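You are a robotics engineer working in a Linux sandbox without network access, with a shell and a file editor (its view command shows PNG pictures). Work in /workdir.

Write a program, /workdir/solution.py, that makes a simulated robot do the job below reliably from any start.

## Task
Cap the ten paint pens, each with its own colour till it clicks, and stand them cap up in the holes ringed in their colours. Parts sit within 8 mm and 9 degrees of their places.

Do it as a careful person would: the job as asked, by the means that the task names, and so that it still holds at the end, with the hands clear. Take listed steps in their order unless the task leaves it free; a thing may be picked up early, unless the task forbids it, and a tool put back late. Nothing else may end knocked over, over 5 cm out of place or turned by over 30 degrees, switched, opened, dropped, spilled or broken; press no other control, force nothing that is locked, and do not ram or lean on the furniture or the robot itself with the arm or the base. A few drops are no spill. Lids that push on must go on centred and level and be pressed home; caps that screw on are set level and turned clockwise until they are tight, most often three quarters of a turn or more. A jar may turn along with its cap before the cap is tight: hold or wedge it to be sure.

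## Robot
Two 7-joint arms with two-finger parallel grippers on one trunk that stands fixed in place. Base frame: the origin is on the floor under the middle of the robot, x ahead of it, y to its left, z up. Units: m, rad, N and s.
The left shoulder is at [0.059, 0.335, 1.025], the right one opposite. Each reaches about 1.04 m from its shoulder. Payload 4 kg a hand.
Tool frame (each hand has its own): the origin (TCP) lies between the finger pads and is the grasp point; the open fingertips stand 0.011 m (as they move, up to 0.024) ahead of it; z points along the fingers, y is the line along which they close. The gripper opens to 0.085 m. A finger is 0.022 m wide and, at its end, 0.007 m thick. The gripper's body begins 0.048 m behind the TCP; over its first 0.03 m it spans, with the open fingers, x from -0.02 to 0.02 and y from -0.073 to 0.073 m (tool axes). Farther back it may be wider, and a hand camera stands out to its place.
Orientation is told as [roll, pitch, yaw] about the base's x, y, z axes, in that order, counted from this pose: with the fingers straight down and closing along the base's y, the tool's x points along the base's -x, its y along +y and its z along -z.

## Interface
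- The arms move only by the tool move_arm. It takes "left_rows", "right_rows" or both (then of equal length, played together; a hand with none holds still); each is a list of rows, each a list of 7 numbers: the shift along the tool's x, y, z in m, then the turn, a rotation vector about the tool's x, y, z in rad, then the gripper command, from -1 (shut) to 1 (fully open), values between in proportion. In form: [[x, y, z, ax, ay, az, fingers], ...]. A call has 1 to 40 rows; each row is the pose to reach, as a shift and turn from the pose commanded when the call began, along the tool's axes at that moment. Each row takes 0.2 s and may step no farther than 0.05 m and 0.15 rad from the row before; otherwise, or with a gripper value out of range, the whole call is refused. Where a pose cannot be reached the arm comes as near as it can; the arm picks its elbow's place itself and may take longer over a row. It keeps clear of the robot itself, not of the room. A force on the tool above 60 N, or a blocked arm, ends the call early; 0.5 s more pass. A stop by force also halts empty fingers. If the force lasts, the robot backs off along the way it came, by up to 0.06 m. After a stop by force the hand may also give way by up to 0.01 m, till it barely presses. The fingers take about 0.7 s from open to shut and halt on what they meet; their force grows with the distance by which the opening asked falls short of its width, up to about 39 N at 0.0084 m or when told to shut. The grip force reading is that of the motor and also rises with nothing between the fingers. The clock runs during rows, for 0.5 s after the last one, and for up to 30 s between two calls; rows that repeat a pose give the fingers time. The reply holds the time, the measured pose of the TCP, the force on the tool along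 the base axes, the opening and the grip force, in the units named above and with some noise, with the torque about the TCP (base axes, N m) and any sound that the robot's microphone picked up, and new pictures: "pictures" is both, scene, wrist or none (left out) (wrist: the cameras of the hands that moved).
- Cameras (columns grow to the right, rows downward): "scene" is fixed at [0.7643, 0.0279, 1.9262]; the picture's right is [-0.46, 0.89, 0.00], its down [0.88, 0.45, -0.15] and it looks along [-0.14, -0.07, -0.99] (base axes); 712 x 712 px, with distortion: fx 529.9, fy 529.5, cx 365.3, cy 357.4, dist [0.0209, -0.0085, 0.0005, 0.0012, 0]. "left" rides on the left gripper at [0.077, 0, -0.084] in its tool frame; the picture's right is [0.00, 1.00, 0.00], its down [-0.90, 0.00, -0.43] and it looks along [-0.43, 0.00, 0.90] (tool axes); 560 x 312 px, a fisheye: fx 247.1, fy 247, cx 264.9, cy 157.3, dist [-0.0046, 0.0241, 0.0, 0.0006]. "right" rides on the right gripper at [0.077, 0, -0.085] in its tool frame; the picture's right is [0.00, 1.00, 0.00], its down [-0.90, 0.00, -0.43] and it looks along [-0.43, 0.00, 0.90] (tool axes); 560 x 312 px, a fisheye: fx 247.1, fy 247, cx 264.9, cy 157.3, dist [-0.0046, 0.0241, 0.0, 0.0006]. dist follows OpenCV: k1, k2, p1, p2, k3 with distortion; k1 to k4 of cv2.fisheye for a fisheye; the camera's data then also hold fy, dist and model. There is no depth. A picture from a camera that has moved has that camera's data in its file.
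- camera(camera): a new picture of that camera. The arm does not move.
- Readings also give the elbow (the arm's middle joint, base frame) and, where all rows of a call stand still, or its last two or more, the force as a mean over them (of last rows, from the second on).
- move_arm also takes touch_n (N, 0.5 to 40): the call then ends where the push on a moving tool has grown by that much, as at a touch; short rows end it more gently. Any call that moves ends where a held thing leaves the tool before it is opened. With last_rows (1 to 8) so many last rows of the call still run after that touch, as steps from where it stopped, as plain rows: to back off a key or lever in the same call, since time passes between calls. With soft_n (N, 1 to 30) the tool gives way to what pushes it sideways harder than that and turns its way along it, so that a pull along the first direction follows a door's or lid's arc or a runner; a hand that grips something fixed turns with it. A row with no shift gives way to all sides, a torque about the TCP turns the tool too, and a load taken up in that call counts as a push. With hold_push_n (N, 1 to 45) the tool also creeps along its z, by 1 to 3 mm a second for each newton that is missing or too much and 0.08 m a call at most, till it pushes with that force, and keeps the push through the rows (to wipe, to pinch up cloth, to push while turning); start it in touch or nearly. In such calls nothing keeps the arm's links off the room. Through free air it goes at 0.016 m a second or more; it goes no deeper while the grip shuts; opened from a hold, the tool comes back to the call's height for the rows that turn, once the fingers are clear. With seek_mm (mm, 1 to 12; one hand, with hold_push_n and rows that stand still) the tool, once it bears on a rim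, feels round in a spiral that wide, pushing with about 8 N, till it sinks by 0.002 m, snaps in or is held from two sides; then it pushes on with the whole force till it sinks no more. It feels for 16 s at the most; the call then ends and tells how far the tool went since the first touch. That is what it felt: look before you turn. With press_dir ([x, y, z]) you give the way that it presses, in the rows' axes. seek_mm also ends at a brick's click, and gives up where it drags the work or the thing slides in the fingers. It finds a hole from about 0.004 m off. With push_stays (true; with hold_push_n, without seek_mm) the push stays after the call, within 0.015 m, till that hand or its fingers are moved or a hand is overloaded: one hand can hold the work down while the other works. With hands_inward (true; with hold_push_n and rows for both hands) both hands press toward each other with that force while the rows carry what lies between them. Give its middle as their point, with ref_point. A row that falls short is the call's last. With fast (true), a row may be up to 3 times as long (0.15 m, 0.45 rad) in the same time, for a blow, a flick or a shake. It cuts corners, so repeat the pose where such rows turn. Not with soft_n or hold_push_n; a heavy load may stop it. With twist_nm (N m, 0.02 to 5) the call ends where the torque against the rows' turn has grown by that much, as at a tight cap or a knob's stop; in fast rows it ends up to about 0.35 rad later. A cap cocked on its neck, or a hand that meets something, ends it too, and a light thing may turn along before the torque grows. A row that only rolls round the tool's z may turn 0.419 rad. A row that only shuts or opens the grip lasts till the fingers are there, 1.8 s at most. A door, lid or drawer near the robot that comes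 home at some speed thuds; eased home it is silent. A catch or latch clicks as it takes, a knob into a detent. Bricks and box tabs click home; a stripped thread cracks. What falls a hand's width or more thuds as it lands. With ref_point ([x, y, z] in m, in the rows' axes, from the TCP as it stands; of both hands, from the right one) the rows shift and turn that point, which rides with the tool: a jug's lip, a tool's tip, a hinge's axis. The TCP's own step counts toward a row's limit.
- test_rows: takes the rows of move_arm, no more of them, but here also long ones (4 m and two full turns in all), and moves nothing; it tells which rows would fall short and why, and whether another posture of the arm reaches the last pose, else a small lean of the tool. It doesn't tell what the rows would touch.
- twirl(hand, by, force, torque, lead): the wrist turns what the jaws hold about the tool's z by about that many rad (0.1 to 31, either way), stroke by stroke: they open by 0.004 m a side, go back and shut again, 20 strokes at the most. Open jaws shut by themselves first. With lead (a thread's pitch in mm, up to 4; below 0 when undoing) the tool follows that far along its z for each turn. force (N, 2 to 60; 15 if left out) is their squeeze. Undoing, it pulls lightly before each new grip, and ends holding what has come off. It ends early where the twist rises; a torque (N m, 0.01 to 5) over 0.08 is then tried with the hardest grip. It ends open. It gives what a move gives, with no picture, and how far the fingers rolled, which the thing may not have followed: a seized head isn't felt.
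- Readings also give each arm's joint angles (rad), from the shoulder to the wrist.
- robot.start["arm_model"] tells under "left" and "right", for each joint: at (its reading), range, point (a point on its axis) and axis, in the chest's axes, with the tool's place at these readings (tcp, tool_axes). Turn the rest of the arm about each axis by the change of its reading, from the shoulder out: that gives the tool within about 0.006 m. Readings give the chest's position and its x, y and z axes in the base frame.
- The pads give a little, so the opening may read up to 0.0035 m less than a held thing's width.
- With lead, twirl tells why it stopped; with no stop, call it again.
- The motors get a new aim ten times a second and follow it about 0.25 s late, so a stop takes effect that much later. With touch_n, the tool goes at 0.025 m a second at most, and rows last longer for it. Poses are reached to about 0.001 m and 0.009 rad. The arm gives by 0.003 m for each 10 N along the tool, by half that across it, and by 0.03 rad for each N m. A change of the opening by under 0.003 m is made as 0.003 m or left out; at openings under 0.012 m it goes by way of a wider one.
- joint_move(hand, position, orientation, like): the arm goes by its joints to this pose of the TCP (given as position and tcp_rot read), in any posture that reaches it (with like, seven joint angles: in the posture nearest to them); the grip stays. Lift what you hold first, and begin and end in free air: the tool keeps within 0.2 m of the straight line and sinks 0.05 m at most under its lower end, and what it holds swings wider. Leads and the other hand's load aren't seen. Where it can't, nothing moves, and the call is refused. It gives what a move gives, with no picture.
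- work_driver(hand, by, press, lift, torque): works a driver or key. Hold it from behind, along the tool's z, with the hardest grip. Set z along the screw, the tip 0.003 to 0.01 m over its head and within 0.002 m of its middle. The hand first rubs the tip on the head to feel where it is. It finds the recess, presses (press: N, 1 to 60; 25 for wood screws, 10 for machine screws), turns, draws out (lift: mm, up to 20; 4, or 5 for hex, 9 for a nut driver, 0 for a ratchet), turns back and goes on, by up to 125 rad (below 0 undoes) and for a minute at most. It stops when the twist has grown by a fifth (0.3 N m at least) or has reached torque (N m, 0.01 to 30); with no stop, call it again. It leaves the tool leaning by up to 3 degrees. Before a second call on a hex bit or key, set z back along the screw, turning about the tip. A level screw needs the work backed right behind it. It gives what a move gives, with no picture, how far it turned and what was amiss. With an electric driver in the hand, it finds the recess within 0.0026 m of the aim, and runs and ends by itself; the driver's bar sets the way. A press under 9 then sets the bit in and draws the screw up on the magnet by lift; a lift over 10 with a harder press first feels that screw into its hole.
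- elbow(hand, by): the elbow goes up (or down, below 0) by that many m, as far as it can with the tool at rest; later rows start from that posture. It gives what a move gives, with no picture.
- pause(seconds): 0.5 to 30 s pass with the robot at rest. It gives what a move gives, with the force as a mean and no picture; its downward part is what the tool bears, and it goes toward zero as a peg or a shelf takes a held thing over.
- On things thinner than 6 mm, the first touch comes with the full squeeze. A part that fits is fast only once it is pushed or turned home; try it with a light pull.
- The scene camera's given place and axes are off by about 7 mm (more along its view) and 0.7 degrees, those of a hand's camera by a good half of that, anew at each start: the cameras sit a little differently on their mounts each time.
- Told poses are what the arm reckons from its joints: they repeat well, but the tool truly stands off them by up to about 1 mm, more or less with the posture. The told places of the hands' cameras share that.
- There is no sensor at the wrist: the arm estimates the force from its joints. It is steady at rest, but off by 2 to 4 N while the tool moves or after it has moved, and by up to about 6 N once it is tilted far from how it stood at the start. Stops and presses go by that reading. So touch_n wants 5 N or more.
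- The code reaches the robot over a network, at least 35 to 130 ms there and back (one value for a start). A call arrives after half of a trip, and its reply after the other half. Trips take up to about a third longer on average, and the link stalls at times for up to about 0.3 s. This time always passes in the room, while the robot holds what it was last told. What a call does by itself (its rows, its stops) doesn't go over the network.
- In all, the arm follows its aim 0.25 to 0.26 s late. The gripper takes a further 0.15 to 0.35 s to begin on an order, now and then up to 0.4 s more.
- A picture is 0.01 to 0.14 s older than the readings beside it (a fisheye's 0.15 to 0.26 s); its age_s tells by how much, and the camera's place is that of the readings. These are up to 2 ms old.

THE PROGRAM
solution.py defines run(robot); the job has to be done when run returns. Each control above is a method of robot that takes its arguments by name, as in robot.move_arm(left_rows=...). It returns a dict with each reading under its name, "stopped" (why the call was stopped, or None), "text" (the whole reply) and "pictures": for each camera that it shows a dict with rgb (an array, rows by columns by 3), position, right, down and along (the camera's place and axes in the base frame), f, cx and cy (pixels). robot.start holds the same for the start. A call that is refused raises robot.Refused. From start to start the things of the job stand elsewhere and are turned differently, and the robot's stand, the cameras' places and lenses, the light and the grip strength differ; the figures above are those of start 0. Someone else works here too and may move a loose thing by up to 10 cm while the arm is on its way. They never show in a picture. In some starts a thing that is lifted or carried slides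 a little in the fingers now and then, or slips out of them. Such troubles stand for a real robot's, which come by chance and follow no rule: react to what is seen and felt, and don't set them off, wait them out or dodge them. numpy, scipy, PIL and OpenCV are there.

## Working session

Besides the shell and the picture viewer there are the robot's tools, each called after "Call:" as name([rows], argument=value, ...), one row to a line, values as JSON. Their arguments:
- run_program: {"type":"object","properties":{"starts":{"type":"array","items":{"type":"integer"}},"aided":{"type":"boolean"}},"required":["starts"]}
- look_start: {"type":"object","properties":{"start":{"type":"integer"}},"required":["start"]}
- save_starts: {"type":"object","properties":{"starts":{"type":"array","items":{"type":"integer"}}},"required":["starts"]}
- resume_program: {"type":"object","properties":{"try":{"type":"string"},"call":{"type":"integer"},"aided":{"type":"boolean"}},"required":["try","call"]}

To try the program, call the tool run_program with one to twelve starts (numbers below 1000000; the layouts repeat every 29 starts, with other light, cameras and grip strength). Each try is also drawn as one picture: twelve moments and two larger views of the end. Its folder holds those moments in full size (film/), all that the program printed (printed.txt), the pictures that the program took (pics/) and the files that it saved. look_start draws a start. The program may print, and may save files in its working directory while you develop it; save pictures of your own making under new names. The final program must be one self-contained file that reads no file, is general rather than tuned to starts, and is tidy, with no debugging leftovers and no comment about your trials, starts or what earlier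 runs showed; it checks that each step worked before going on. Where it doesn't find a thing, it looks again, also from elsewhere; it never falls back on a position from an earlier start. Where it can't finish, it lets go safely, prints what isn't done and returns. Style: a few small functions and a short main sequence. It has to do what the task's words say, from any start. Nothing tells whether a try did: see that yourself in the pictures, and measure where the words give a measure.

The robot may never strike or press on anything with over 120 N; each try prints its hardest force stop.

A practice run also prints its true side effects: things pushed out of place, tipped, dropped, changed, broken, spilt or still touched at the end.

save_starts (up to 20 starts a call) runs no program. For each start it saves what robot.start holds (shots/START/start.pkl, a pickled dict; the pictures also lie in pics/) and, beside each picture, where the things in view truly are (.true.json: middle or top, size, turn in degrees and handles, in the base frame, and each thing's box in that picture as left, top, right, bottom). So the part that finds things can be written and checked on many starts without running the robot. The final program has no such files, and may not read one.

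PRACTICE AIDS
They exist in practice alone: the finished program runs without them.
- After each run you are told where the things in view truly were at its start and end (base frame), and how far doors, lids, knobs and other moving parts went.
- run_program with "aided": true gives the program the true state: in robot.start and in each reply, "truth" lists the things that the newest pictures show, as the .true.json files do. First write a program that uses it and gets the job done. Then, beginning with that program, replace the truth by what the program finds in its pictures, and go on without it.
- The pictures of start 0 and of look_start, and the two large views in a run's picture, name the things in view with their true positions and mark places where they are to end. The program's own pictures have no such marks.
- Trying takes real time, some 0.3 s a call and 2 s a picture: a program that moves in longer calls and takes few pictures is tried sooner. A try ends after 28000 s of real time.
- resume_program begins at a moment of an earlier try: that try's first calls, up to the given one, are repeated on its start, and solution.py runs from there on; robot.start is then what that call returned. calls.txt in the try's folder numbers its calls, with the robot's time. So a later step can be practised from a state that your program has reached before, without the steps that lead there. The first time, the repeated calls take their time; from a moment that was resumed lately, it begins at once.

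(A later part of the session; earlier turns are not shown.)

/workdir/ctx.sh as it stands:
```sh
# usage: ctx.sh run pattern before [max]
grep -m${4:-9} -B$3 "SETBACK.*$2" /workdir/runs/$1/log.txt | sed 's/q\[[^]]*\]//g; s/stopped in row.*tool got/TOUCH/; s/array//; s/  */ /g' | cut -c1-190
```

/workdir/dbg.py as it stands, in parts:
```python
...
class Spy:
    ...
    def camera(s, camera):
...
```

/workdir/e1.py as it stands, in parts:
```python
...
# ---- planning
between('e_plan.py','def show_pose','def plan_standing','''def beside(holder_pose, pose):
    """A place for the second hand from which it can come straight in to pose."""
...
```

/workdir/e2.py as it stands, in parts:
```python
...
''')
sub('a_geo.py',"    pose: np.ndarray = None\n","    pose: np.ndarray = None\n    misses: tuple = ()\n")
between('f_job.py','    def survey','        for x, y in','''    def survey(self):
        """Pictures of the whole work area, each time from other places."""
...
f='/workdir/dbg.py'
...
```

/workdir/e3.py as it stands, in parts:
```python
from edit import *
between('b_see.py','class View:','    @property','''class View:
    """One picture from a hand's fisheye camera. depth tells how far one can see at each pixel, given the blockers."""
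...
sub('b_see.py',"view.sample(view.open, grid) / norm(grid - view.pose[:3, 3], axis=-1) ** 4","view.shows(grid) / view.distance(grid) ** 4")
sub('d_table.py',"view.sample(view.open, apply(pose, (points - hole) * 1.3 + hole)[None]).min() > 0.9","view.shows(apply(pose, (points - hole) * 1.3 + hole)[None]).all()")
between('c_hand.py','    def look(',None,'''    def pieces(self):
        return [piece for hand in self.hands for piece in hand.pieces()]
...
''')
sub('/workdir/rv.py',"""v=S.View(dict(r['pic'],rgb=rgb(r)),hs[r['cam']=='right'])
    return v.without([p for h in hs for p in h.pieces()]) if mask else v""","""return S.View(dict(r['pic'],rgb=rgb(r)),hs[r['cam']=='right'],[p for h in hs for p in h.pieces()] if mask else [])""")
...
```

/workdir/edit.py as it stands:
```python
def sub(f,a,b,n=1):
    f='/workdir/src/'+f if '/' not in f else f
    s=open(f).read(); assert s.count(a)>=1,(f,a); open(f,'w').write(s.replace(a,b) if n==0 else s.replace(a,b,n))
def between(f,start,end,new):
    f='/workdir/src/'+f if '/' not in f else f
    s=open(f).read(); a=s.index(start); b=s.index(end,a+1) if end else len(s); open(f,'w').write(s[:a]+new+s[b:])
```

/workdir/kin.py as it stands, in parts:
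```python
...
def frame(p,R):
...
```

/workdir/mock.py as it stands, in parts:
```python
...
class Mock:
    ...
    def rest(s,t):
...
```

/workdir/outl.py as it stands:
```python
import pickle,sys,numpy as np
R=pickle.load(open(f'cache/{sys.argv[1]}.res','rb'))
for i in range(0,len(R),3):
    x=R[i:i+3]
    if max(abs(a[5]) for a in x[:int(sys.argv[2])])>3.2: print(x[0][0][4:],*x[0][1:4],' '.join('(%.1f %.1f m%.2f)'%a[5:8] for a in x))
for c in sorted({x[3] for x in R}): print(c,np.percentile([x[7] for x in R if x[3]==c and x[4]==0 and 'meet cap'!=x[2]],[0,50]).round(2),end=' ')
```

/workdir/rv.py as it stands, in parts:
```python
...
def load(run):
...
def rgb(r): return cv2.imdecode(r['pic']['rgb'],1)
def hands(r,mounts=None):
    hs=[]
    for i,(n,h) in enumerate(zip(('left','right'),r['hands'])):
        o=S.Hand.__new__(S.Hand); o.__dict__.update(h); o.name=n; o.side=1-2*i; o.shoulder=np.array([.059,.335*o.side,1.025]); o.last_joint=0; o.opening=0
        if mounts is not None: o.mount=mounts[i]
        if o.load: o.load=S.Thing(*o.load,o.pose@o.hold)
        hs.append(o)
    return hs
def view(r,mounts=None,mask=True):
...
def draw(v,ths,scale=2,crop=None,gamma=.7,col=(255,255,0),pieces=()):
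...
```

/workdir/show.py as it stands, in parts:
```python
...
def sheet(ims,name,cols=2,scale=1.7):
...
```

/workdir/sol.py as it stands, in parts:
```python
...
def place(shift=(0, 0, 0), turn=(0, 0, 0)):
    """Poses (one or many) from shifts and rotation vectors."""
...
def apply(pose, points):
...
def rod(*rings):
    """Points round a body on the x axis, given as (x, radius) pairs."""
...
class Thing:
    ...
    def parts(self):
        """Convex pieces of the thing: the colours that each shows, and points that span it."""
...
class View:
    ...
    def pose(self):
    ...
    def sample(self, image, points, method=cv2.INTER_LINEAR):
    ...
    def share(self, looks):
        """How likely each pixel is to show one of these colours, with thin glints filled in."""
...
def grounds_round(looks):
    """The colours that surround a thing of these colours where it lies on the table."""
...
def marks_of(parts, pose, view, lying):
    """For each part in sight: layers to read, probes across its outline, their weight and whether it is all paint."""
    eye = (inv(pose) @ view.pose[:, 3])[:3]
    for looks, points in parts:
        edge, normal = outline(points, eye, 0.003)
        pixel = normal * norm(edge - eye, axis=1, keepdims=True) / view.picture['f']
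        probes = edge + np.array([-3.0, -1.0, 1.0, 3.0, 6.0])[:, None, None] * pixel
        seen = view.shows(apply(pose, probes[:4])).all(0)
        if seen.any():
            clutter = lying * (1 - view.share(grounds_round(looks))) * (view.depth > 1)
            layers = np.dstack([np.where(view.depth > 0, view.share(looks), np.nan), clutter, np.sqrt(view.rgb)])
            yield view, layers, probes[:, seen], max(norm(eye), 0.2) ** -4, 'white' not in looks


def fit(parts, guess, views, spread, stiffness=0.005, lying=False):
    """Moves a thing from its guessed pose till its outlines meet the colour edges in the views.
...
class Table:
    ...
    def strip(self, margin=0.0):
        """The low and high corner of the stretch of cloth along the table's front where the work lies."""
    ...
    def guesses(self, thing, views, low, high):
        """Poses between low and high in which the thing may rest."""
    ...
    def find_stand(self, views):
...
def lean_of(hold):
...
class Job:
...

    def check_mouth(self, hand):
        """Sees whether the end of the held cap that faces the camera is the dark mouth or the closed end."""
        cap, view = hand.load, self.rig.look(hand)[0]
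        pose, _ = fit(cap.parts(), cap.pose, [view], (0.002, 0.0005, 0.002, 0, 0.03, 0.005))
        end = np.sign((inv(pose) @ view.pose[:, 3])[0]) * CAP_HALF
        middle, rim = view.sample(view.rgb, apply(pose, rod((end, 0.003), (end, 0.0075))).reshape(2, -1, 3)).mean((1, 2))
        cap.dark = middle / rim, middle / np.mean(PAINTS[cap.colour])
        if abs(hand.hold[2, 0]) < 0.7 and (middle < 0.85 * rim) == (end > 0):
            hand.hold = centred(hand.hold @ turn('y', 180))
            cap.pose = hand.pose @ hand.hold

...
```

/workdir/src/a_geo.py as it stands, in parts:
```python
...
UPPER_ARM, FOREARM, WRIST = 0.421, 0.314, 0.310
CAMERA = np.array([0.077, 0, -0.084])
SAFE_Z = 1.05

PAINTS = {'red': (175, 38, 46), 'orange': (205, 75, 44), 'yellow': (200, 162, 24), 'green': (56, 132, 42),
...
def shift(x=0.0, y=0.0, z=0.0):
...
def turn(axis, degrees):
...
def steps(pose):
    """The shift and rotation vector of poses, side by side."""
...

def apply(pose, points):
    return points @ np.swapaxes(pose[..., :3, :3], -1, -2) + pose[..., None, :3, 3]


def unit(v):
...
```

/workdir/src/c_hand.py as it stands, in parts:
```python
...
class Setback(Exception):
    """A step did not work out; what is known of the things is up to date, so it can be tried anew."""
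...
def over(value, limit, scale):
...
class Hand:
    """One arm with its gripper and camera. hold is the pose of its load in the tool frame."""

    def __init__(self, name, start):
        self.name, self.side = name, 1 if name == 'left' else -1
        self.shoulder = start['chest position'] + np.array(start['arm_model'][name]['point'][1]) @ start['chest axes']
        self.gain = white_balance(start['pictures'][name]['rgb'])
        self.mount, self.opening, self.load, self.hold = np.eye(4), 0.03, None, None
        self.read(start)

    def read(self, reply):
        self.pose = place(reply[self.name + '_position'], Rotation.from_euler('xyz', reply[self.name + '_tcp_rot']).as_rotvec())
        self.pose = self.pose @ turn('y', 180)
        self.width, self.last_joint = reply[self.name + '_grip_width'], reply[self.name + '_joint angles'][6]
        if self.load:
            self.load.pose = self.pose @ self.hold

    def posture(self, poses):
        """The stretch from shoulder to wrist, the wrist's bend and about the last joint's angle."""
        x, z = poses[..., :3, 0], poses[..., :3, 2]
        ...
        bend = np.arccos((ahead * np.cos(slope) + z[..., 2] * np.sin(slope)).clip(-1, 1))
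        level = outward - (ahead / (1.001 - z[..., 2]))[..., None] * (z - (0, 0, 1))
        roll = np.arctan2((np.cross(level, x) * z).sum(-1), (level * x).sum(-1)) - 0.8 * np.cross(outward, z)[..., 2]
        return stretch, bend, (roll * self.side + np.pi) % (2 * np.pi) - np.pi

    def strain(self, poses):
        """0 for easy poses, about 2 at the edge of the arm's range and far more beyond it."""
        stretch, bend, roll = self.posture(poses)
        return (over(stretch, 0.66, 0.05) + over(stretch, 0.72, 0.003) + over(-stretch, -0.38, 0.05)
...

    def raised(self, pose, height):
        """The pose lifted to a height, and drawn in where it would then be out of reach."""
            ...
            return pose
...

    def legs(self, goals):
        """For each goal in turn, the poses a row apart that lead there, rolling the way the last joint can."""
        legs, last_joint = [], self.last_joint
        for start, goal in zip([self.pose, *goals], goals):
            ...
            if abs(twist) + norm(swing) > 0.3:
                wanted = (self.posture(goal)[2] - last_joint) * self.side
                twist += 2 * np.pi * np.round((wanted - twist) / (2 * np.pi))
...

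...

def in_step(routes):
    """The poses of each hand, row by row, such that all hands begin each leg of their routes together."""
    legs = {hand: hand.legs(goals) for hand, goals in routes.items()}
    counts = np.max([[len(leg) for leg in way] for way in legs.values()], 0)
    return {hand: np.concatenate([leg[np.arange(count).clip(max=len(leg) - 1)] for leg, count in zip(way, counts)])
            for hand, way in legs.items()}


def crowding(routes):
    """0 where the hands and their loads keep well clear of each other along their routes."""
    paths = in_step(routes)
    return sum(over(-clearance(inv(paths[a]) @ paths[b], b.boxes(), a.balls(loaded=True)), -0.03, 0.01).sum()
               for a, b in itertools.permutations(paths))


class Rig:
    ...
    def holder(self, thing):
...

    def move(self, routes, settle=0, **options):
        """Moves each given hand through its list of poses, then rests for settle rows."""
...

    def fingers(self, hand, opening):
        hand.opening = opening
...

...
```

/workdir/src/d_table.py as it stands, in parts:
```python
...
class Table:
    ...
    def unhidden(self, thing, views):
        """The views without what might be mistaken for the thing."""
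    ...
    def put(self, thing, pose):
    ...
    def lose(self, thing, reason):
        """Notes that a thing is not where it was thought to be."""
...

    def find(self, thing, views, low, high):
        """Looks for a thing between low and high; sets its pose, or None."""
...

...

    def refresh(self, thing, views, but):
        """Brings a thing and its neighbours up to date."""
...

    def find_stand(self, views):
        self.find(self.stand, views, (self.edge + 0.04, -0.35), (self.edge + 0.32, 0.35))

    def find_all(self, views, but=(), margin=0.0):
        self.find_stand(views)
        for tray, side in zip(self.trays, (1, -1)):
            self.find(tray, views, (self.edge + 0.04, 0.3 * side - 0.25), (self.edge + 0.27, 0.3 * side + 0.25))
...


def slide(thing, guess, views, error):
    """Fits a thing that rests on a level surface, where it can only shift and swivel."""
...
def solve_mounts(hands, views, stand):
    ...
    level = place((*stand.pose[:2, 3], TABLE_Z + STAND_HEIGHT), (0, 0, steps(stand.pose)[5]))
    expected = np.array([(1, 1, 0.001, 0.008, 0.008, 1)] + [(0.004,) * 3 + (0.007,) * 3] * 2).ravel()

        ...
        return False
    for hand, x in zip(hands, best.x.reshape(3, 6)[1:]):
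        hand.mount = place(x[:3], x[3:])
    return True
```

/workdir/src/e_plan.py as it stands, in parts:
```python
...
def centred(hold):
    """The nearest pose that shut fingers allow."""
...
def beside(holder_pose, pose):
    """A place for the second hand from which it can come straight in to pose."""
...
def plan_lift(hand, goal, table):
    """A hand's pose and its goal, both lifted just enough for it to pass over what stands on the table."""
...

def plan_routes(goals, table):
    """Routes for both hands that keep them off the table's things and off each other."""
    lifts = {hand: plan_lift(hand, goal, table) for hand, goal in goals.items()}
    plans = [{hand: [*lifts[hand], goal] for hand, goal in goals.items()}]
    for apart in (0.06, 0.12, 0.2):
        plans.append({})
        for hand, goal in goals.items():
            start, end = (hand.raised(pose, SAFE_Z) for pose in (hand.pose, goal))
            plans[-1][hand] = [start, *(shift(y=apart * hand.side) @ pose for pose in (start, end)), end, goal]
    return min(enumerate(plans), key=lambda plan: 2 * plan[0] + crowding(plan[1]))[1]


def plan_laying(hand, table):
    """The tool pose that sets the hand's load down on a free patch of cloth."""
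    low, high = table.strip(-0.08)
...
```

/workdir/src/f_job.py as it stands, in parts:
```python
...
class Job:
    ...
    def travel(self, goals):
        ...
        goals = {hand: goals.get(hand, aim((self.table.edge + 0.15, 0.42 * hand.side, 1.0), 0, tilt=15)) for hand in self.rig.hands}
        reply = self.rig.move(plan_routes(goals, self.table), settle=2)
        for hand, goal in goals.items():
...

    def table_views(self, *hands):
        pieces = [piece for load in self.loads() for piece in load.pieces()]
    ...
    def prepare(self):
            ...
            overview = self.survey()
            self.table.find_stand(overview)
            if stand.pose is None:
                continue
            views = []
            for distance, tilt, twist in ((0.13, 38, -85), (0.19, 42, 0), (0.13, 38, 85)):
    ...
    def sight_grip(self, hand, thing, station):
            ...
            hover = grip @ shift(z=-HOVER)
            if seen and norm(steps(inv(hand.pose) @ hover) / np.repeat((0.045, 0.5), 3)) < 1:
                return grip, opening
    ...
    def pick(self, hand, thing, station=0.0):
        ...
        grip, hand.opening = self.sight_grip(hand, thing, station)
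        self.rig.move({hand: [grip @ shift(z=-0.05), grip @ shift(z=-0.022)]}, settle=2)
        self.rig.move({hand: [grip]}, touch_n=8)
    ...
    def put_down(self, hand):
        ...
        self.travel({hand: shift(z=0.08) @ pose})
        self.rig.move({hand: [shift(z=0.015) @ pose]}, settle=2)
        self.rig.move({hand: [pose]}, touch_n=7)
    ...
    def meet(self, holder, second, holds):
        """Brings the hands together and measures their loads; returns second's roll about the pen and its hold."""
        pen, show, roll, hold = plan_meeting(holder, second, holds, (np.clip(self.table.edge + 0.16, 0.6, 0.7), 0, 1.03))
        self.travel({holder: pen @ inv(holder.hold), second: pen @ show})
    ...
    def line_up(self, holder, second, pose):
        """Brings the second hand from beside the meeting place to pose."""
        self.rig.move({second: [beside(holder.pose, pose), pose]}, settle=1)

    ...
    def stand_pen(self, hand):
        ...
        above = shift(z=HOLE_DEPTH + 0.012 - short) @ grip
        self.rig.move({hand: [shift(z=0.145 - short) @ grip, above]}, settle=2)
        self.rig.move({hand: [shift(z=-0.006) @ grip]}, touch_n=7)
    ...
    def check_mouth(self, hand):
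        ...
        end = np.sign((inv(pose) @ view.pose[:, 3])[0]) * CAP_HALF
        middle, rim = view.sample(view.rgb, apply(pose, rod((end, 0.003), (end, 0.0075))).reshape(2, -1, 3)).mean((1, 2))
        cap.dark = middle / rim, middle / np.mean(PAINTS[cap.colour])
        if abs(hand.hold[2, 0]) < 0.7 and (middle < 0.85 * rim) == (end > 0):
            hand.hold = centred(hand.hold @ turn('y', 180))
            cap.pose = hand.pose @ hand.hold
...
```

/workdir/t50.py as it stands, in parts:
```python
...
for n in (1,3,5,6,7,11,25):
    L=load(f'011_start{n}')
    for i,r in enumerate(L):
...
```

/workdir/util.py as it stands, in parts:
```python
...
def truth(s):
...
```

```bash
cd /workdir && python3 - <<'E'
from edit import *
sub('b_see.py',"clutter = lying * (1 - view.share(grounds_round(looks))) * (view.depth > 1)","clutter = (1 - view.share(grounds_round(looks))) * (view.depth > 1) if lying else 0 * view.depth")
E
bash mk.sh; cp sol.py sol_ev.py; (time python3 mkcache.py 011_start1 011_start3 011_start5 011_start6 011_start7 011_start11 011_start25; time python3 ev_hand.py base; python3 outl.py base 3) > ev_hand.out 2>&1 &
sleep 5; cat /workdir/t44.py | head -30
```

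```text
from rv import *
import sys
ims=[]
for a in sys.argv[1:]:
    run,i=a.split(':'); L=load(run)
    for r in L[int(i)-2:int(i)]:
        v=view(r); hs=[h for h in hands(r) if h.load]; c=v.pixels(hs[0].load.pose[None,:3,3])[0]; c=np.clip(c,(90,110),(470,202))
        ims.append(draw(v,[h.load for h in hs],2,(c,180,220)))
        sh=np.dstack([v.shares[hs[0].load.colour],v.shares['white'],.6*(v.depth<1)]); ims.append(cv2.resize(cv2.getRectSubPix((255*sh).astype(np.uint8),(180,220),tuple(map(float,c))),None,fx=2,fy=2))
sheet(ims,'v/a.png',4,1)
```

```bash
cd /workdir && bash ctx.sh 011_start5 slipped 9; grep -A30 "SETBACK.*slipped" runs/011_start5/log.txt | grep "blue" | sed 's/  */ /g' | cut -c1-150; for n in 1 3 5 6 7 11 25; do echo "-- $n"; grep "SETBACK" runs/011_start$n/log.txt | grep -v "black pen is not\|did not get" | sed 's/  */ /g; s/SETBACK//' | cut -d' ' -f4- | head -12; done
```

```text
 1372 632.9 c369 p125 mv 4 r* p[ 621.2 -261.4 875.6] w14.8 F[ 0.4 1.2 -0.6] 
 1372 632.9 c369 p125 PICK left cap
 1376 635.5 c370 p125 mv 9 l* p[649.1 475.8 854.7] w36.0 F[-1.6 2.7 1.2] r* p[ 633.8 -419.9 1000. ] w14.8 F[ 0.3 2.2 -1.6] 
 1378 635.5 c371 p126 recheck blue cap [649. 438.3 768.5 0. -0. ] match 1.00 err None moved 1.1
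 1378 635.5 c371 p126 grip left blue cap cost 1.4 [ -0.1 0.6 0. -22.8] gap 3.1 open 20.6
 1381 637.3 c372 p126 mv 4 l* p[648.4 455.9 810.7] w20.9 F[0. 0.9 0.8] 
 1383 638.7 c373 p126 mv 1 {'touch_n': 8} l* p[649.8 447. 790.1] w20.9 F[-0.8 2.7 1.9] r p[ 633.8 -419.9 999.9] w14.8 F[-0.3 2.4 -1.3] 
 1386 639.9 c374 p126 mv 1 l* p[649.8 447.3 791.3] w15.3 F[-0.8 2.7 3.1] 
 1388 640.9 c375 p126 mv 4 stopped in row 3 (left hand): the held thing left the tool; the commanded pose is now the measured one l* p[650.1 458.4 837.7] w0.0 F[-0.6 0.3 1.7] 
 1388 640.9 c375 p126 SETBACK the blue cap slipped from the left hand
 1388 640.9 c375 p126 SETBACK the blue cap slipped from the left hand
 1388 640.9 c375 p126 FINISH_PEN blue
 1424 650.4 c384 p132 find blue cap [649.7 438.9 768.5 0.8 0. ] match 0.98 err None
 1447 665.3 c386 p133 recheck blue cap [649.2 437.5 768.5 -0.4 0. ] match 1.00 err None moved 1.5
 1447 665.3 c386 p133 grip left blue cap cost 1.4 [ 0. 0.5 -0.1 -22.6] gap 3.2 open 20.7
 1472 678.0 c395 p133 SETBACK the blue cap was held by the fingertips only and is laid in the open
 1472 678.0 c395 p133 FINISH_PEN blue
-- 1
c197 p63  the brown cap did not click; it touched 38 mm short
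c240 p73  the green cap was held by the fingertips only and is laid in the open
c365 p107  the orange cap was held by the fingertips only and is laid in the open
c420 p130  the black pen was missed
c488 p173  the black pen was missed
-- 3
c40 p17  the brown cap did not click; it touched 16 mm short
c49 p19  the brown cap did not click; it touched 3 mm short
c58 p21  the brown cap did not click; it touched 2 mm short
c67 p23  the brown cap did not click; it touched 17 mm short
c74 p25  the brown cap slipped from the right hand
c99 p30  the green cap did not click; it touched 36 mm short
c219 p65  the purple cap did not click; it touched 35 mm short
-- 5
c46 p23  the pink cap did not click; it touched 35 mm short
c282 p90  the brown cap was missed
c322 p112  the brown cap did not click; it touched 34 mm short
c338 p116  the right hand missed the brown capped pen
c346 p118  the right hand missed the brown capped pen
c375 p126  the blue cap slipped from the left hand
c395 p133  the blue cap was held by the fingertips only and is laid in the open
c470 p155  the black pen was missed
c496 p163  the black cap was held by the fingertips only and is laid in the open
c509 p167  the black cap did not click; it touched 35 mm short
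c515 p169  the black cap did not click; it touched 35 mm short
c521 p171  the black cap did not click; it touched 35 mm short
-- 6
c93 p32  the right hand missed the teal capped pen
c166 p51  the pink cap was held by the fingertips only and is laid in the open
c369 p110  the purple cap did not click; it touched 35 mm short
c634 p275  the black pen was missed
-- 7
c340 p102  the purple cap was held by the fingertips only and is laid in the open
-- 11
c107 p36  the purple cap was missed
c243 p79  the red cap did not click; it touched 34 mm short
c369 p113  the brown cap was held by the fingertips only and is laid in the open
c462 p143  the black capped pen is not where it was
c482 p156  the black capped pen is not where it was
c520 p181  the black capped pen is not where it was
c549 p200  the black capped pen is not where it was
c578 p219  the black capped pen is not where it was
-- 25
c275 p86  the yellow cap did not click; it touched 35 mm short
```

```bash
cd /workdir && cat ev_hand.out; cat > t51.py <<'E'
from rv import *
from numpy.linalg import inv,norm
import glob
D=[]
for run in [f'011_start{n}' for n in (1,3,5,6,7,11,25)]:
    L=load(run)
    for i,r in enumerate(L):
        if r['tag']!='check_mouth': continue
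        k=int(r['cam']=='right'); ld=r['hands'][k]['load']; j=i
        while j+1<len(L) and L[j+1]['hands'][k]['load']==ld: j+=1
        if j==i or not any(h['load']==('capped pen',ld[1]) for h in L[min(j+1,len(L)-1)]['hands']): continue
        first=L[i+1]['hands'][k]['hold']; true=L[j]['hands'][k]['hold']; wrong=first[:3,0]@true[:3,0]<0
        D.append((run,i,k,ld[1],true,wrong,r,L[j-1],L[j]))
pickle.dump(D,open('cache/mouth.pkl','wb'))
ims=[]
for run,i,k,c,true,wrong,r,*_ in sorted(D,key=lambda d:(not d[5]))[:40]:
    v=view(r); p=v.hand.pose@true; end=np.sign((inv(p)@v.pose[:,3])[0])*.02
    im=draw(v,[],3,((p@[end*.6,0,0,1])[:3],62,72)); cv2.putText(im,('M' if end<0 else 'c')+(' WRONG' if wrong else '')+' %.0f'%S.lean_of(true),(2,14),0,.5,(255,255,0),1); ims.append(im)
sheet(ims,'v/a.png',10,1); print(len(D),sum(d[5] for d in D))
E
python3 t51.py
```

```text
59 7
```

View /workdir/v/a.png

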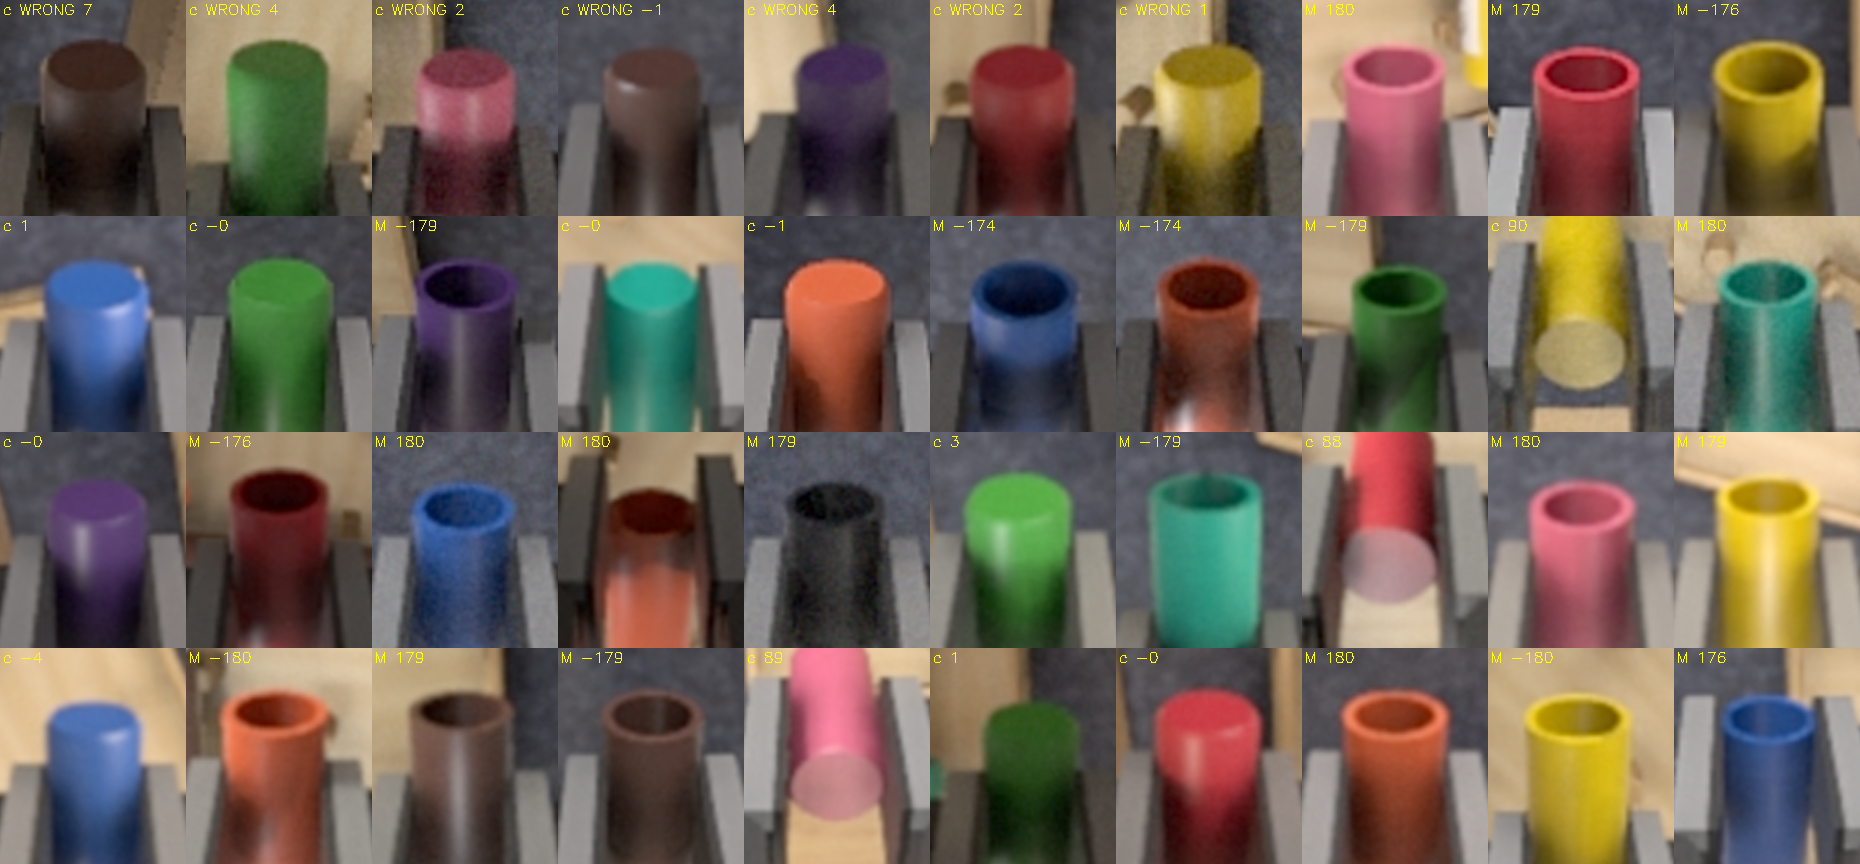

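```bash
cd /workdir && cat > t52.py <<'E'
from rv import *
from numpy.linalg import inv,norm
D=pickle.load(open('cache/mouth.pkl','rb')); F=[]
for run,i,k,c,true,wrong,r,*_ in D:
    if abs(true[2,0])>.7: continue
    v=view(r); cap=v.hand.load; p,m=S.fit(cap.parts(),cap.pose,[v],(0.002,0.0005,0.002,0,0.03,0.005)); end=np.sign((inv(p)@v.pose[:,3])[0])*.02
    mouth=(inv(v.hand.pose@true)@v.pose[:,3])[0]<0
    g=np.log(v.rgb.sum(-1)+10); rs=np.arange(0,.0086,.0005); pol=v.sample(g,S.apply(p,S.rod(*[(end,x) for x in rs])).reshape(len(rs),-1,3))
    step=pol[14:16].mean(0)-pol[9:11].mean(0); step2=pol[13:16].max(0)-pol[8:12].min(0)
    ridge=np.minimum(pol[13:17].max(0)-pol[8:12].min(0),9)
    F.append((mouth,c,np.median(step),np.percentile(step2,25),np.median(step2),pol[:13].std(),np.median(pol[13]-pol[9]),np.median(pol[14]-pol[9]),np.percentile(pol[14]-pol[8],35),run,i))
for j in range(2,9):
    print(j,'mouth',np.sort([f[j] for f in F if f[0]])[:6].round(2).tolist(),'closed',np.sort([f[j] for f in F if not f[0]])[-6:].round(2).tolist())
print([ (f[1],round(float(f[4]),2),f[0]) for f in sorted(F,key=lambda f:f[4])][15:35])
E
python3 t52.py | sed 's/0000[0-9]*//g; s/9999[0-9]*/9/g'; cat ev_hand.out
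```

```text
2 mouth [0.09, 0.23, 0.25, 0.25, 0.259, 0.27] closed [0.09, 0.119, 0.14, 0.14, 0.189, 0.25]
3 mouth [0.079, 0.14, 0.259, 0.28, 0.3, 0.319] closed [0.05, 0.059, 0.059, 0.079, 0.079, 0.129]
4 mouth [0.219, 0.389, 0.4, 0.409, 0.43, 0.439] closed [0.109, 0.159, 0.17, 0.219, 0.3, 0.34]
5 mouth [0.1, 0.109, 0.119, 0.14, 0.14, 0.15] closed [0.07, 0.079, 0.079, 0.09, 0.109, 0.2]
6 mouth [0.109, 0.109, 0.15, 0.209, 0.209, 0.219] closed [0.029, 0.029, 0.039, 0.039, 0.059, 0.059]
7 mouth [0.109, 0.23, 0.239, 0.25, 0.28, 0.28] closed [0.079, 0.09, 0.109, 0.109, 0.119, 0.23]
8 mouth [0.109, 0.189, 0.189, 0.209, 0.23, 0.25] closed [0.029, 0.039, 0.039, 0.039, 0.039, 0.059]
[('blue', 0.07, np.False_), ('green', 0.07, np.False_), ('green', 0.1, np.False_), ('brown', 0.1, np.False_), ('green', 0.11, np.False_), ('purple', 0.16, np.False_), ('red', 0.17, np.False_), ('red', 0.22, np.True_), ('brown', 0.22, np.False_), ('pink', 0.3, np.False_), ('yellow', 0.34, np.False_), ('blue', 0.39, np.True_), ('blue', 0.4, np.True_), ('blue', 0.41, np.True_), ('red', 0.43, np.True_), ('teal', 0.44, np.True_), ('brown', 0.45, np.True_), ('pink', 0.45, np.True_), ('pink', 0.47, np.True_), ('blue', 0.49, np.True_)]
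011_start1 38
011_start3 20
011_start5 48
011_start6 39
011_start7 36
011_start11 40
011_start25 39

real	1m28.233s
user	1m23.412s
sys	0m2.232s
```

```bash
cd /workdir && python3 - <<'E'
from edit import *
# ---- hand
sub('a_geo.py',"SAFE_Z = 1.05\n","SAFE_Z, REST_JOINTS = 1.05, (0, 0.6, 0, 0.8, 0, 1.7, 0)\n")
sub('c_hand.py','''"""One arm with its gripper and camera. hold is the pose of its load in the tool frame."""''','''"""One arm with its gripper and camera. hold is its load's pose in the tool frame; shunned are poses out of its reach."""''')
sub('c_hand.py',"self.mount, self.opening, self.load, self.hold = np.eye(4), 0.03, None, None","self.mount, self.opening, self.load, self.hold, self.shunned = np.eye(4), 0.03, None, None, []")
sub('c_hand.py',"""        self.width, self.last_joint = reply[self.name + '_grip_width'], reply[self.name + '_joint angles'][6]
""","""        self.width, self.joints, self.elbow = (reply[f'{self.name}_{key}'] for key in ('grip_width', 'joint angles', 'elbow'))
""")
sub('c_hand.py','''        """The stretch from shoulder to wrist, the wrist's bend and about the last joint's angle."""''','''        """With the elbow up: the stretch from shoulder to wrist, the wrist's bend, its downward share and its roll."""''')
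sub('c_hand.py',"""        level = outward""","""        droop = ahead * np.sin(slope) - z[..., 2] * np.cos(slope)
        level = outward""")
sub('c_hand.py',"return stretch, bend, (roll","return stretch, bend, droop, (roll")
between('c_hand.py',"        stretch, bend, roll = self.posture(poses)","    def raised","""        stretch, bend, droop, roll = self.posture(poses)
        return (over(stretch, 0.66, 0.05) + over(stretch, 0.72, 0.003) + over(-stretch, -0.38, 0.05)
                + over(bend, 1.5, 0.3) + over(bend, 1.85, 0.03) + over(-droop, -0.4, 0.2)
                + over(np.abs(roll), 1.2, 1.2) + over(np.abs(roll), 2.6, 0.08)
                + sum(20 * np.exp(-offset(pose, poses, 0.15, 0.4) ** 2) for pose in self.shunned))

    def elbow_sags(self):
        sideways = unit(np.cross(self.pose[:3, 3] - WRIST * self.pose[:3, 2] - self.shoulder, (0, 0, 1)))
        return abs((self.elbow - self.shoulder) @ sideways) > 0.1

""")
sub('c_hand.py',"legs, last_joint = [], self.last_joint","legs, last_joint = [], self.joints[6]")
sub('c_hand.py',"self.posture(goal)[2] - last_joint","self.posture(goal)[3] - last_joint")
sub('a_geo.py',"def apply(pose","""def offset(pose, others, metres, radians):
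    \"\"\"How far other poses lie from a pose, in units of the given shift and turn.\"\"\"
    return norm(steps(inv(pose) @ others) / np.repeat((metres, radians), 3), axis=-1)


def apply(pose""")
between('c_hand.py',"def in_step(routes):","def crowding",'''def in_step(routes):
    """The poses of each hand, row by row, such that all hands begin each leg of their routes together."""
    legs = {hand: hand.legs(goals) for hand, goals in routes.items()}
    counts = np.max([[len(leg) for leg in way] for way in legs.values()], 0)
    return {hand: np.concatenate([leg[np.arange(count).clip(max=len(leg) - 1)] for leg, count in zip(way, counts)])
            for hand, way in legs.items()}


def as_rows(hand, origin, poses):
    """The argument that has a hand pass through poses, starting from origin."""
    return {hand.name + '_rows': np.c_[steps(inv(origin) @ poses), np.full(len(poses), hand.opening / 0.0425 - 1)].tolist()}


''')
between('c_hand.py',"    def move(self, routes","    def fingers",'''    def call(self, control, **arguments):
        try:
            reply = control(**arguments)
        except self.robot.Refused as refusal:
            raise Setback(f'a move was refused: {refusal}') from None
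        for hand in self.hands:
            hand.read(reply)
        for hand in self.hands:
            if hand.load and hand.width < 0.009:
                lost, hand.load = hand.load, None
                lost.pose = None
                raise Setback(f'{lost} slipped from the {hand.name} hand')
        return reply

    def move(self, routes, settle=0, **options):
        """Moves each given hand through its list of poses, then rests for settle rows."""
        paths = in_step(routes)
        length, origins = max(map(len, paths.values())) + settle, {hand: hand.pose for hand in routes}
        for first in range(0, length, 40):
            for hand, path in paths.items():
                poses = path[np.arange(first, min(first + 40, length)).clip(max=len(path) - 1)]
                options.update(as_rows(hand, origins[hand], poses))
                origins[hand] = poses[-1]
            reply = self.call(self.robot.move_arm, **options)
            if reply['stopped']:
                break
        return reply

    def go(self, routes, settle=2):
        """A move through free air, which has to arrive."""
        stopped = self.move(routes, settle)['stopped']
        for hand, route in routes.items():
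            if stopped or offset(hand.pose, route[-1], 0.006, 0.05) > 1:
                hand.shunned.append(route[-1])
                raise Setback(f'the {hand.name} hand did not get to its goal ({stopped or "out of reach"})')

    def falling_short(self, routes):
        """The hands that could not follow their routes."""
        rows = {}
        for hand, path in in_step(routes).items():
            rows.update(as_rows(hand, hand.pose, path[::-len(path) // 40][::-1]))
        verdict = self.robot.test_rows(**rows)['text']
        return [hand for hand in routes if f'{hand.name} hand would fall short' in verdict]

    def lift_elbows(self):
        for hand in self.hands:
            if hand.elbow_sags():
                self.call(self.robot.elbow, hand=hand.name, by=0.3)

    def unwind(self):
        """Takes the hands up and apart, and the arms by their joints into the posture of rest."""
        raised = {hand: hand.raised(hand.pose, 1.1) for hand in self.hands}
        self.move({hand: [pose, shift(y=0.12 * hand.side) @ pose] for hand, pose in raised.items()}, settle=1)
        for hand in self.hands:
            self.call(self.robot.joint_move, hand=hand.name, position=[0.6, 0.4 * hand.side, 1.12],
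                      orientation=[0, 0, np.pi], like=list(REST_JOINTS))

''')
# ---- plan
between('e_plan.py',"def plan_routes","def plan_laying",'''def plan_routes(goals, table):
    """Routes for both hands that keep them off the table's things and off each other, the best first."""
    lifts = {hand: plan_lift(hand, goal, table) for hand, goal in goals.items()}
    plans = [{hand: [*lifts[hand], goal] for hand, goal in goals.items()}]
    for apart in (0.06, 0.12, 0.2):
        plans.append({})
        for hand, goal in goals.items():
            start, end = (hand.raised(pose, SAFE_Z) for pose in (hand.pose, goal))
            plans[-1][hand] = [start, *(shift(y=apart * hand.side) @ pose for pose in (start, end)), end, goal]
    costs = [2 * k + crowding(routes) for k, routes in enumerate(plans)]
    return [plans[k] for k in np.argsort(costs) if costs[k] < min(costs) + 7]


''')
# ---- job
between('f_job.py',"        reply = self.rig.move(plan_routes","    def table_views",'''        for unwind in (any(hand.joints[5] < 0 for hand in goals), True):
            self.rig.unwind() if unwind else self.rig.lift_elbows()
            for routes in plan_routes(goals, self.table):
                if not (short := self.rig.falling_short(routes)):
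                    return self.rig.go(routes)
        for hand in short:
            hand.shunned.append(goals[hand])
        raise Setback(f'the {short[0].name} hand cannot reach its goal')

''')
sub('f_job.py',"norm(steps(inv(hand.pose) @ hover) / np.repeat((0.045, 0.5), 3)) < 1","offset(hand.pose, hover, 0.045, 0.5) < 1")
sub('f_job.py',"self.rig.move({hand: [grip @ shift(z=-0.05), grip @ shift(z=-0.022)]}, settle=2)","self.rig.go({hand: [grip @ shift(z=-0.05), grip @ shift(z=-0.022)]})")
sub('f_job.py',"self.rig.move({hand: [shift(z=0.015) @ pose]}, settle=2)","self.rig.go({hand: [shift(z=0.015) @ pose]})")
sub('f_job.py',"self.rig.move({second: [beside(holder.pose, pose), pose]}, settle=1)","self.rig.go({second: [beside(holder.pose, pose), pose]})")
sub('f_job.py',"self.rig.move({hand: [shift(z=0.145 - short) @ grip, above]}, settle=2)","self.rig.go({hand: [shift(z=0.145 - short) @ grip, above]})")
sub('f_job.py',"(np.clip(self.table.edge + 0.16, 0.6, 0.7), 0, 1.03)","(np.clip(self.table.edge + 0.16, 0.64, 0.7), 0, 1.02)")
between('f_job.py',"        middle, rim = view.sample","            hand.hold = centred(hand.hold @ turn('y', 180))","""        inside, rim = np.log(view.sample(view.rgb, apply(pose, rod((end, 0.004), (end, 0.007))).reshape(2, -1, 3)).sum(-1) + 10)
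        cap.dark = np.percentile(rim - inside, 35), 0
        if abs(hand.hold[2, 0]) < 0.7 and (np.percentile(rim - inside, 35) > 0.09) == (end > 0):
""")
# stand before calibration
sub('f_job.py',"""            self.table.find_stand(overview)
            if stand.pose is None:
                continue
""","""            stand.pose = self.table.guesses(stand, overview, *self.table.strip())[0]
""")
E
cat ev_hand.out
```

```text
011_start1 38
011_start3 20
011_start5 48
011_start6 39
011_start7 36
011_start11 40
011_start25 39

real	1m28.233s
user	1m23.412s
sys	0m2.232s
```

```bash
cd /workdir && grep -h "mounts" runs/011*/log.txt | sed 's/  */ /g' | cut -c1-150; python3 - <<'E'
import util
for n in range(29):
    t=util.truth(n).get('pen stand')
    if t['tilt'] or t['centre'][2]!=.781: print(n,t)
E
cat ev_hand.out
```

```text
 176 28.3 c18 p12 mounts [ 0.4 0. -0.1 -0.6 -0.2 2.5 1.1 -1.3 0.5 -2.7 0.5 0.1 1.7 -0.4 -0.4 2.6 0.2 -10.2] rms 0.35 [8, 9, 6, 7, 6, 4, 2, 1, 8, 7, 6,
 178 31.8 c18 p12 mounts [-2. 4.9 0.7 1.6 8. 5.4 1.6 0.2 -0.6 0.9 11.2 -1.9 0.9 -0.8 -0.5 -4.5 -2.5 -3.5] rms 0.35 [7, 5, 8, 8, 6, 3, 3, 7, 5, 7, 4]
 153 32.2 c18 p12 mounts [ 0. 3.6 -0.3 4.2 1.9 0.3 2.4 -0.2 5.5 -0.2 3.9 1. 0. -0.5 2.9 0.3 7. 4.1] rms 0.35 [7, 5, 8, 8, 7, 5, 2, 8, 7, 1, 6]
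 136 28.6 c18 p12 mounts [ 1.5 1.8 1.8 2.7 -9.9 -11.6 2. -2.8 0.2 -1.2 4.6 -2. -1.6 0.2 -7.2 1.7 1.3 -0.2] rms 0.30 [4, 7, 7, 8, 6, 4, 6, 2, 7, 6, 8, 
 184 39.2 c27 p18 mounts [ 3.9 0.1 -0.4 -0.4 -1.3 2.8 0.5 2. -5.5 -4.8 5.6 1.8 0.9 1.3 -6.6 -5. 6.9 1.4] rms 0.29 [8, 8, 7, 8, 6, 5, 6, 5, 6, 7]
 145 28.4 c18 p12 mounts [ 4.7 -5. -0.5 3.3 0.8 -17.6 0.8 0.1 -4.7 -1.9 1.6 -0.6 3.5 4.6 -1.5 -1.6 10. 4.6] rms 0.36 [6, 8, 6, 8, 6, 4, 5, 2, 8, 7, 6,
 173 29.0 c18 p12 mounts [ 3.1 -0.1 -0.8 0.7 0.4 -5.5 -4.7 -0.7 -3.3 -0.2 0.8 0.5 -1.4 3.1 -2.7 1.2 -0.4 -4.8] rms 0.31 [9, 8, 6, 6, 8, 4, 3, 8, 7, 5,
2 {'name': 'pen stand', 'centre': [0.706, -0.013, 0.783], 'size': [0.256, 0.094, 0.042], 'yaw': 144.0, 'tilt': 1, 'foot_top_z': [0.76, 0.805], 'box': [291, 175, 405, 278]}
3 {'name': 'pen stand', 'centre': [0.618, -0.005, 0.783], 'size': [0.256, 0.094, 0.042], 'yaw': -21.0, 'tilt': 1, 'foot_top_z': [0.76, 0.805], 'box': [280, 124, 393, 260]}
11 {'name': 'pen stand', 'centre': [0.649, 0.156, 0.782], 'size': [0.256, 0.094, 0.042], 'yaw': 162.0, 'tilt': 1, 'foot_top_z': [0.76, 0.805], 'box': [326, 127, 425, 248]}
12 {'name': 'pen stand', 'centre': [0.655, 0.076, 0.783], 'size': [0.256, 0.094, 0.042], 'yaw': -175.0, 'tilt': 1, 'foot_top_z': [0.76, 0.805], 'box': [326, 146, 396, 273]}
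15 {'name': 'pen stand', 'centre': [0.706, 0.062, 0.783], 'size': [0.256, 0.094, 0.042], 'yaw': 156.0, 'tilt': 1, 'foot_top_z': [0.76, 0.805], 'box': [287, 156, 387, 267]}
22 {'name': 'pen stand', 'centre': [0.647, 0.048, 0.783], 'size': [0.256, 0.094, 0.042], 'yaw': -173.0, 'tilt': 1, 'foot_top_z': [0.76, 0.805], 'box': [350, 96, 421, 244]}
24 {'name': 'pen stand', 'centre': [0.756, 0.042, 0.783], 'size': [0.256, 0.094, 0.042], 'yaw': 3.0, 'tilt': 1, 'foot_top_z': [0.76, 0.805], 'box': [316, 196, 381, 294]}
011_start1 38
011_start3 20
011_start5 48
011_start6 39
011_start7 36
011_start11 40
011_start25 39

real	1m28.233s
user	1m23.412s
sys	0m2.232s
```

```bash
cd /workdir && python3 - <<'E'
from edit import *
sub('d_table.py',"""    for hand, x in zip(hands, best.x.reshape(3, 6)[1:]):
        hand.mount = place(x[:3], x[3:])
""","""    moved, hands[0].mount, hands[1].mount = place(*np.split(best.x.reshape(3, 6), 2, axis=1))
    stand.pose = level @ moved
""")
sub('d_table.py',"(1, 1, 0.001, 0.008, 0.008, 1)","(1, 1, 0.0015, 0.01, 0.01, 1)")
between('d_table.py',"    def find(self","    def refresh",'''    def doubt(self, thing, pose):
        """What speaks against a find at this pose: clutter begins behind the strip, and a miss may have been there."""
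        return 0.12 * (pose[0, 3] > self.strip()[1][0]) + 0.08 * sum(norm(pose[:2, 3] - miss) < 0.02 for miss in thing.misses)

    def find(self, thing, views, low, high):
        """Looks for a thing between low and high; sets its pose, or None."""
        views = self.unhidden(thing, views)
        guesses = [(guess, 0) for guess in self.guesses(thing, views, low, high)] + [(thing.pose, 0.08)] * (thing.pose is not None)
        found = [(*slide(thing, guess, views, 0.004), bonus) for guess, bonus in guesses]
        pose = max(found, key=lambda find: find[1] + find[2] - 2 * self.doubt(thing, find[0]))[0]
        pose, match = slide(thing, pose, views, 0.0015)
        if thing.colour:
            propped = fit(thing.parts(), pose, views, (0.003, 0.003, 0.008, 0, 0.1, 0.03), lying=True)
            if propped[1] > match + 0.1:
                pose, match = propped
        thing.match = match; thing.last = pose
        self.put(thing, pose if match - self.doubt(thing, pose) > 0.42 else None)

    def recheck(self, thing, views):
        """Confirms and refines a thing's pose from close by."""
        views = self.unhidden(thing, views)
        pose, match = slide(thing, slide(thing, thing.pose, views, 0.004)[0], views, 0.0015)
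        thing.match = match
        if match - self.doubt(thing, pose) < 0.3:
            raise self.lose(thing, 'is not where it was')
        self.put(thing, pose)

''')
between('d_table.py',"    def find_stand","        for tray, side","""    def find_all(self, views, but=(), margin=0.0):
        self.find(self.stand, views, *self.strip())
""")
sub('f_job.py',"""            stand.pose = self.table.guesses(stand, overview, *self.table.strip())[0]
""","""            stand.pose = slide(stand, self.table.guesses(stand, overview, *self.table.strip())[0], overview, 0.004)[0]
""")
sub('/workdir/rv.py',"o.last_joint=0","o.joints=[0]*7; o.shunned=[]")
E
sleep 120; cat ev_hand.out
```

```text
011_start1 38
011_start3 20
011_start5 48
011_start6 39
011_start7 36
011_start11 40
011_start25 39

real	1m28.233s
user	1m23.412s
sys	0m2.232s
```

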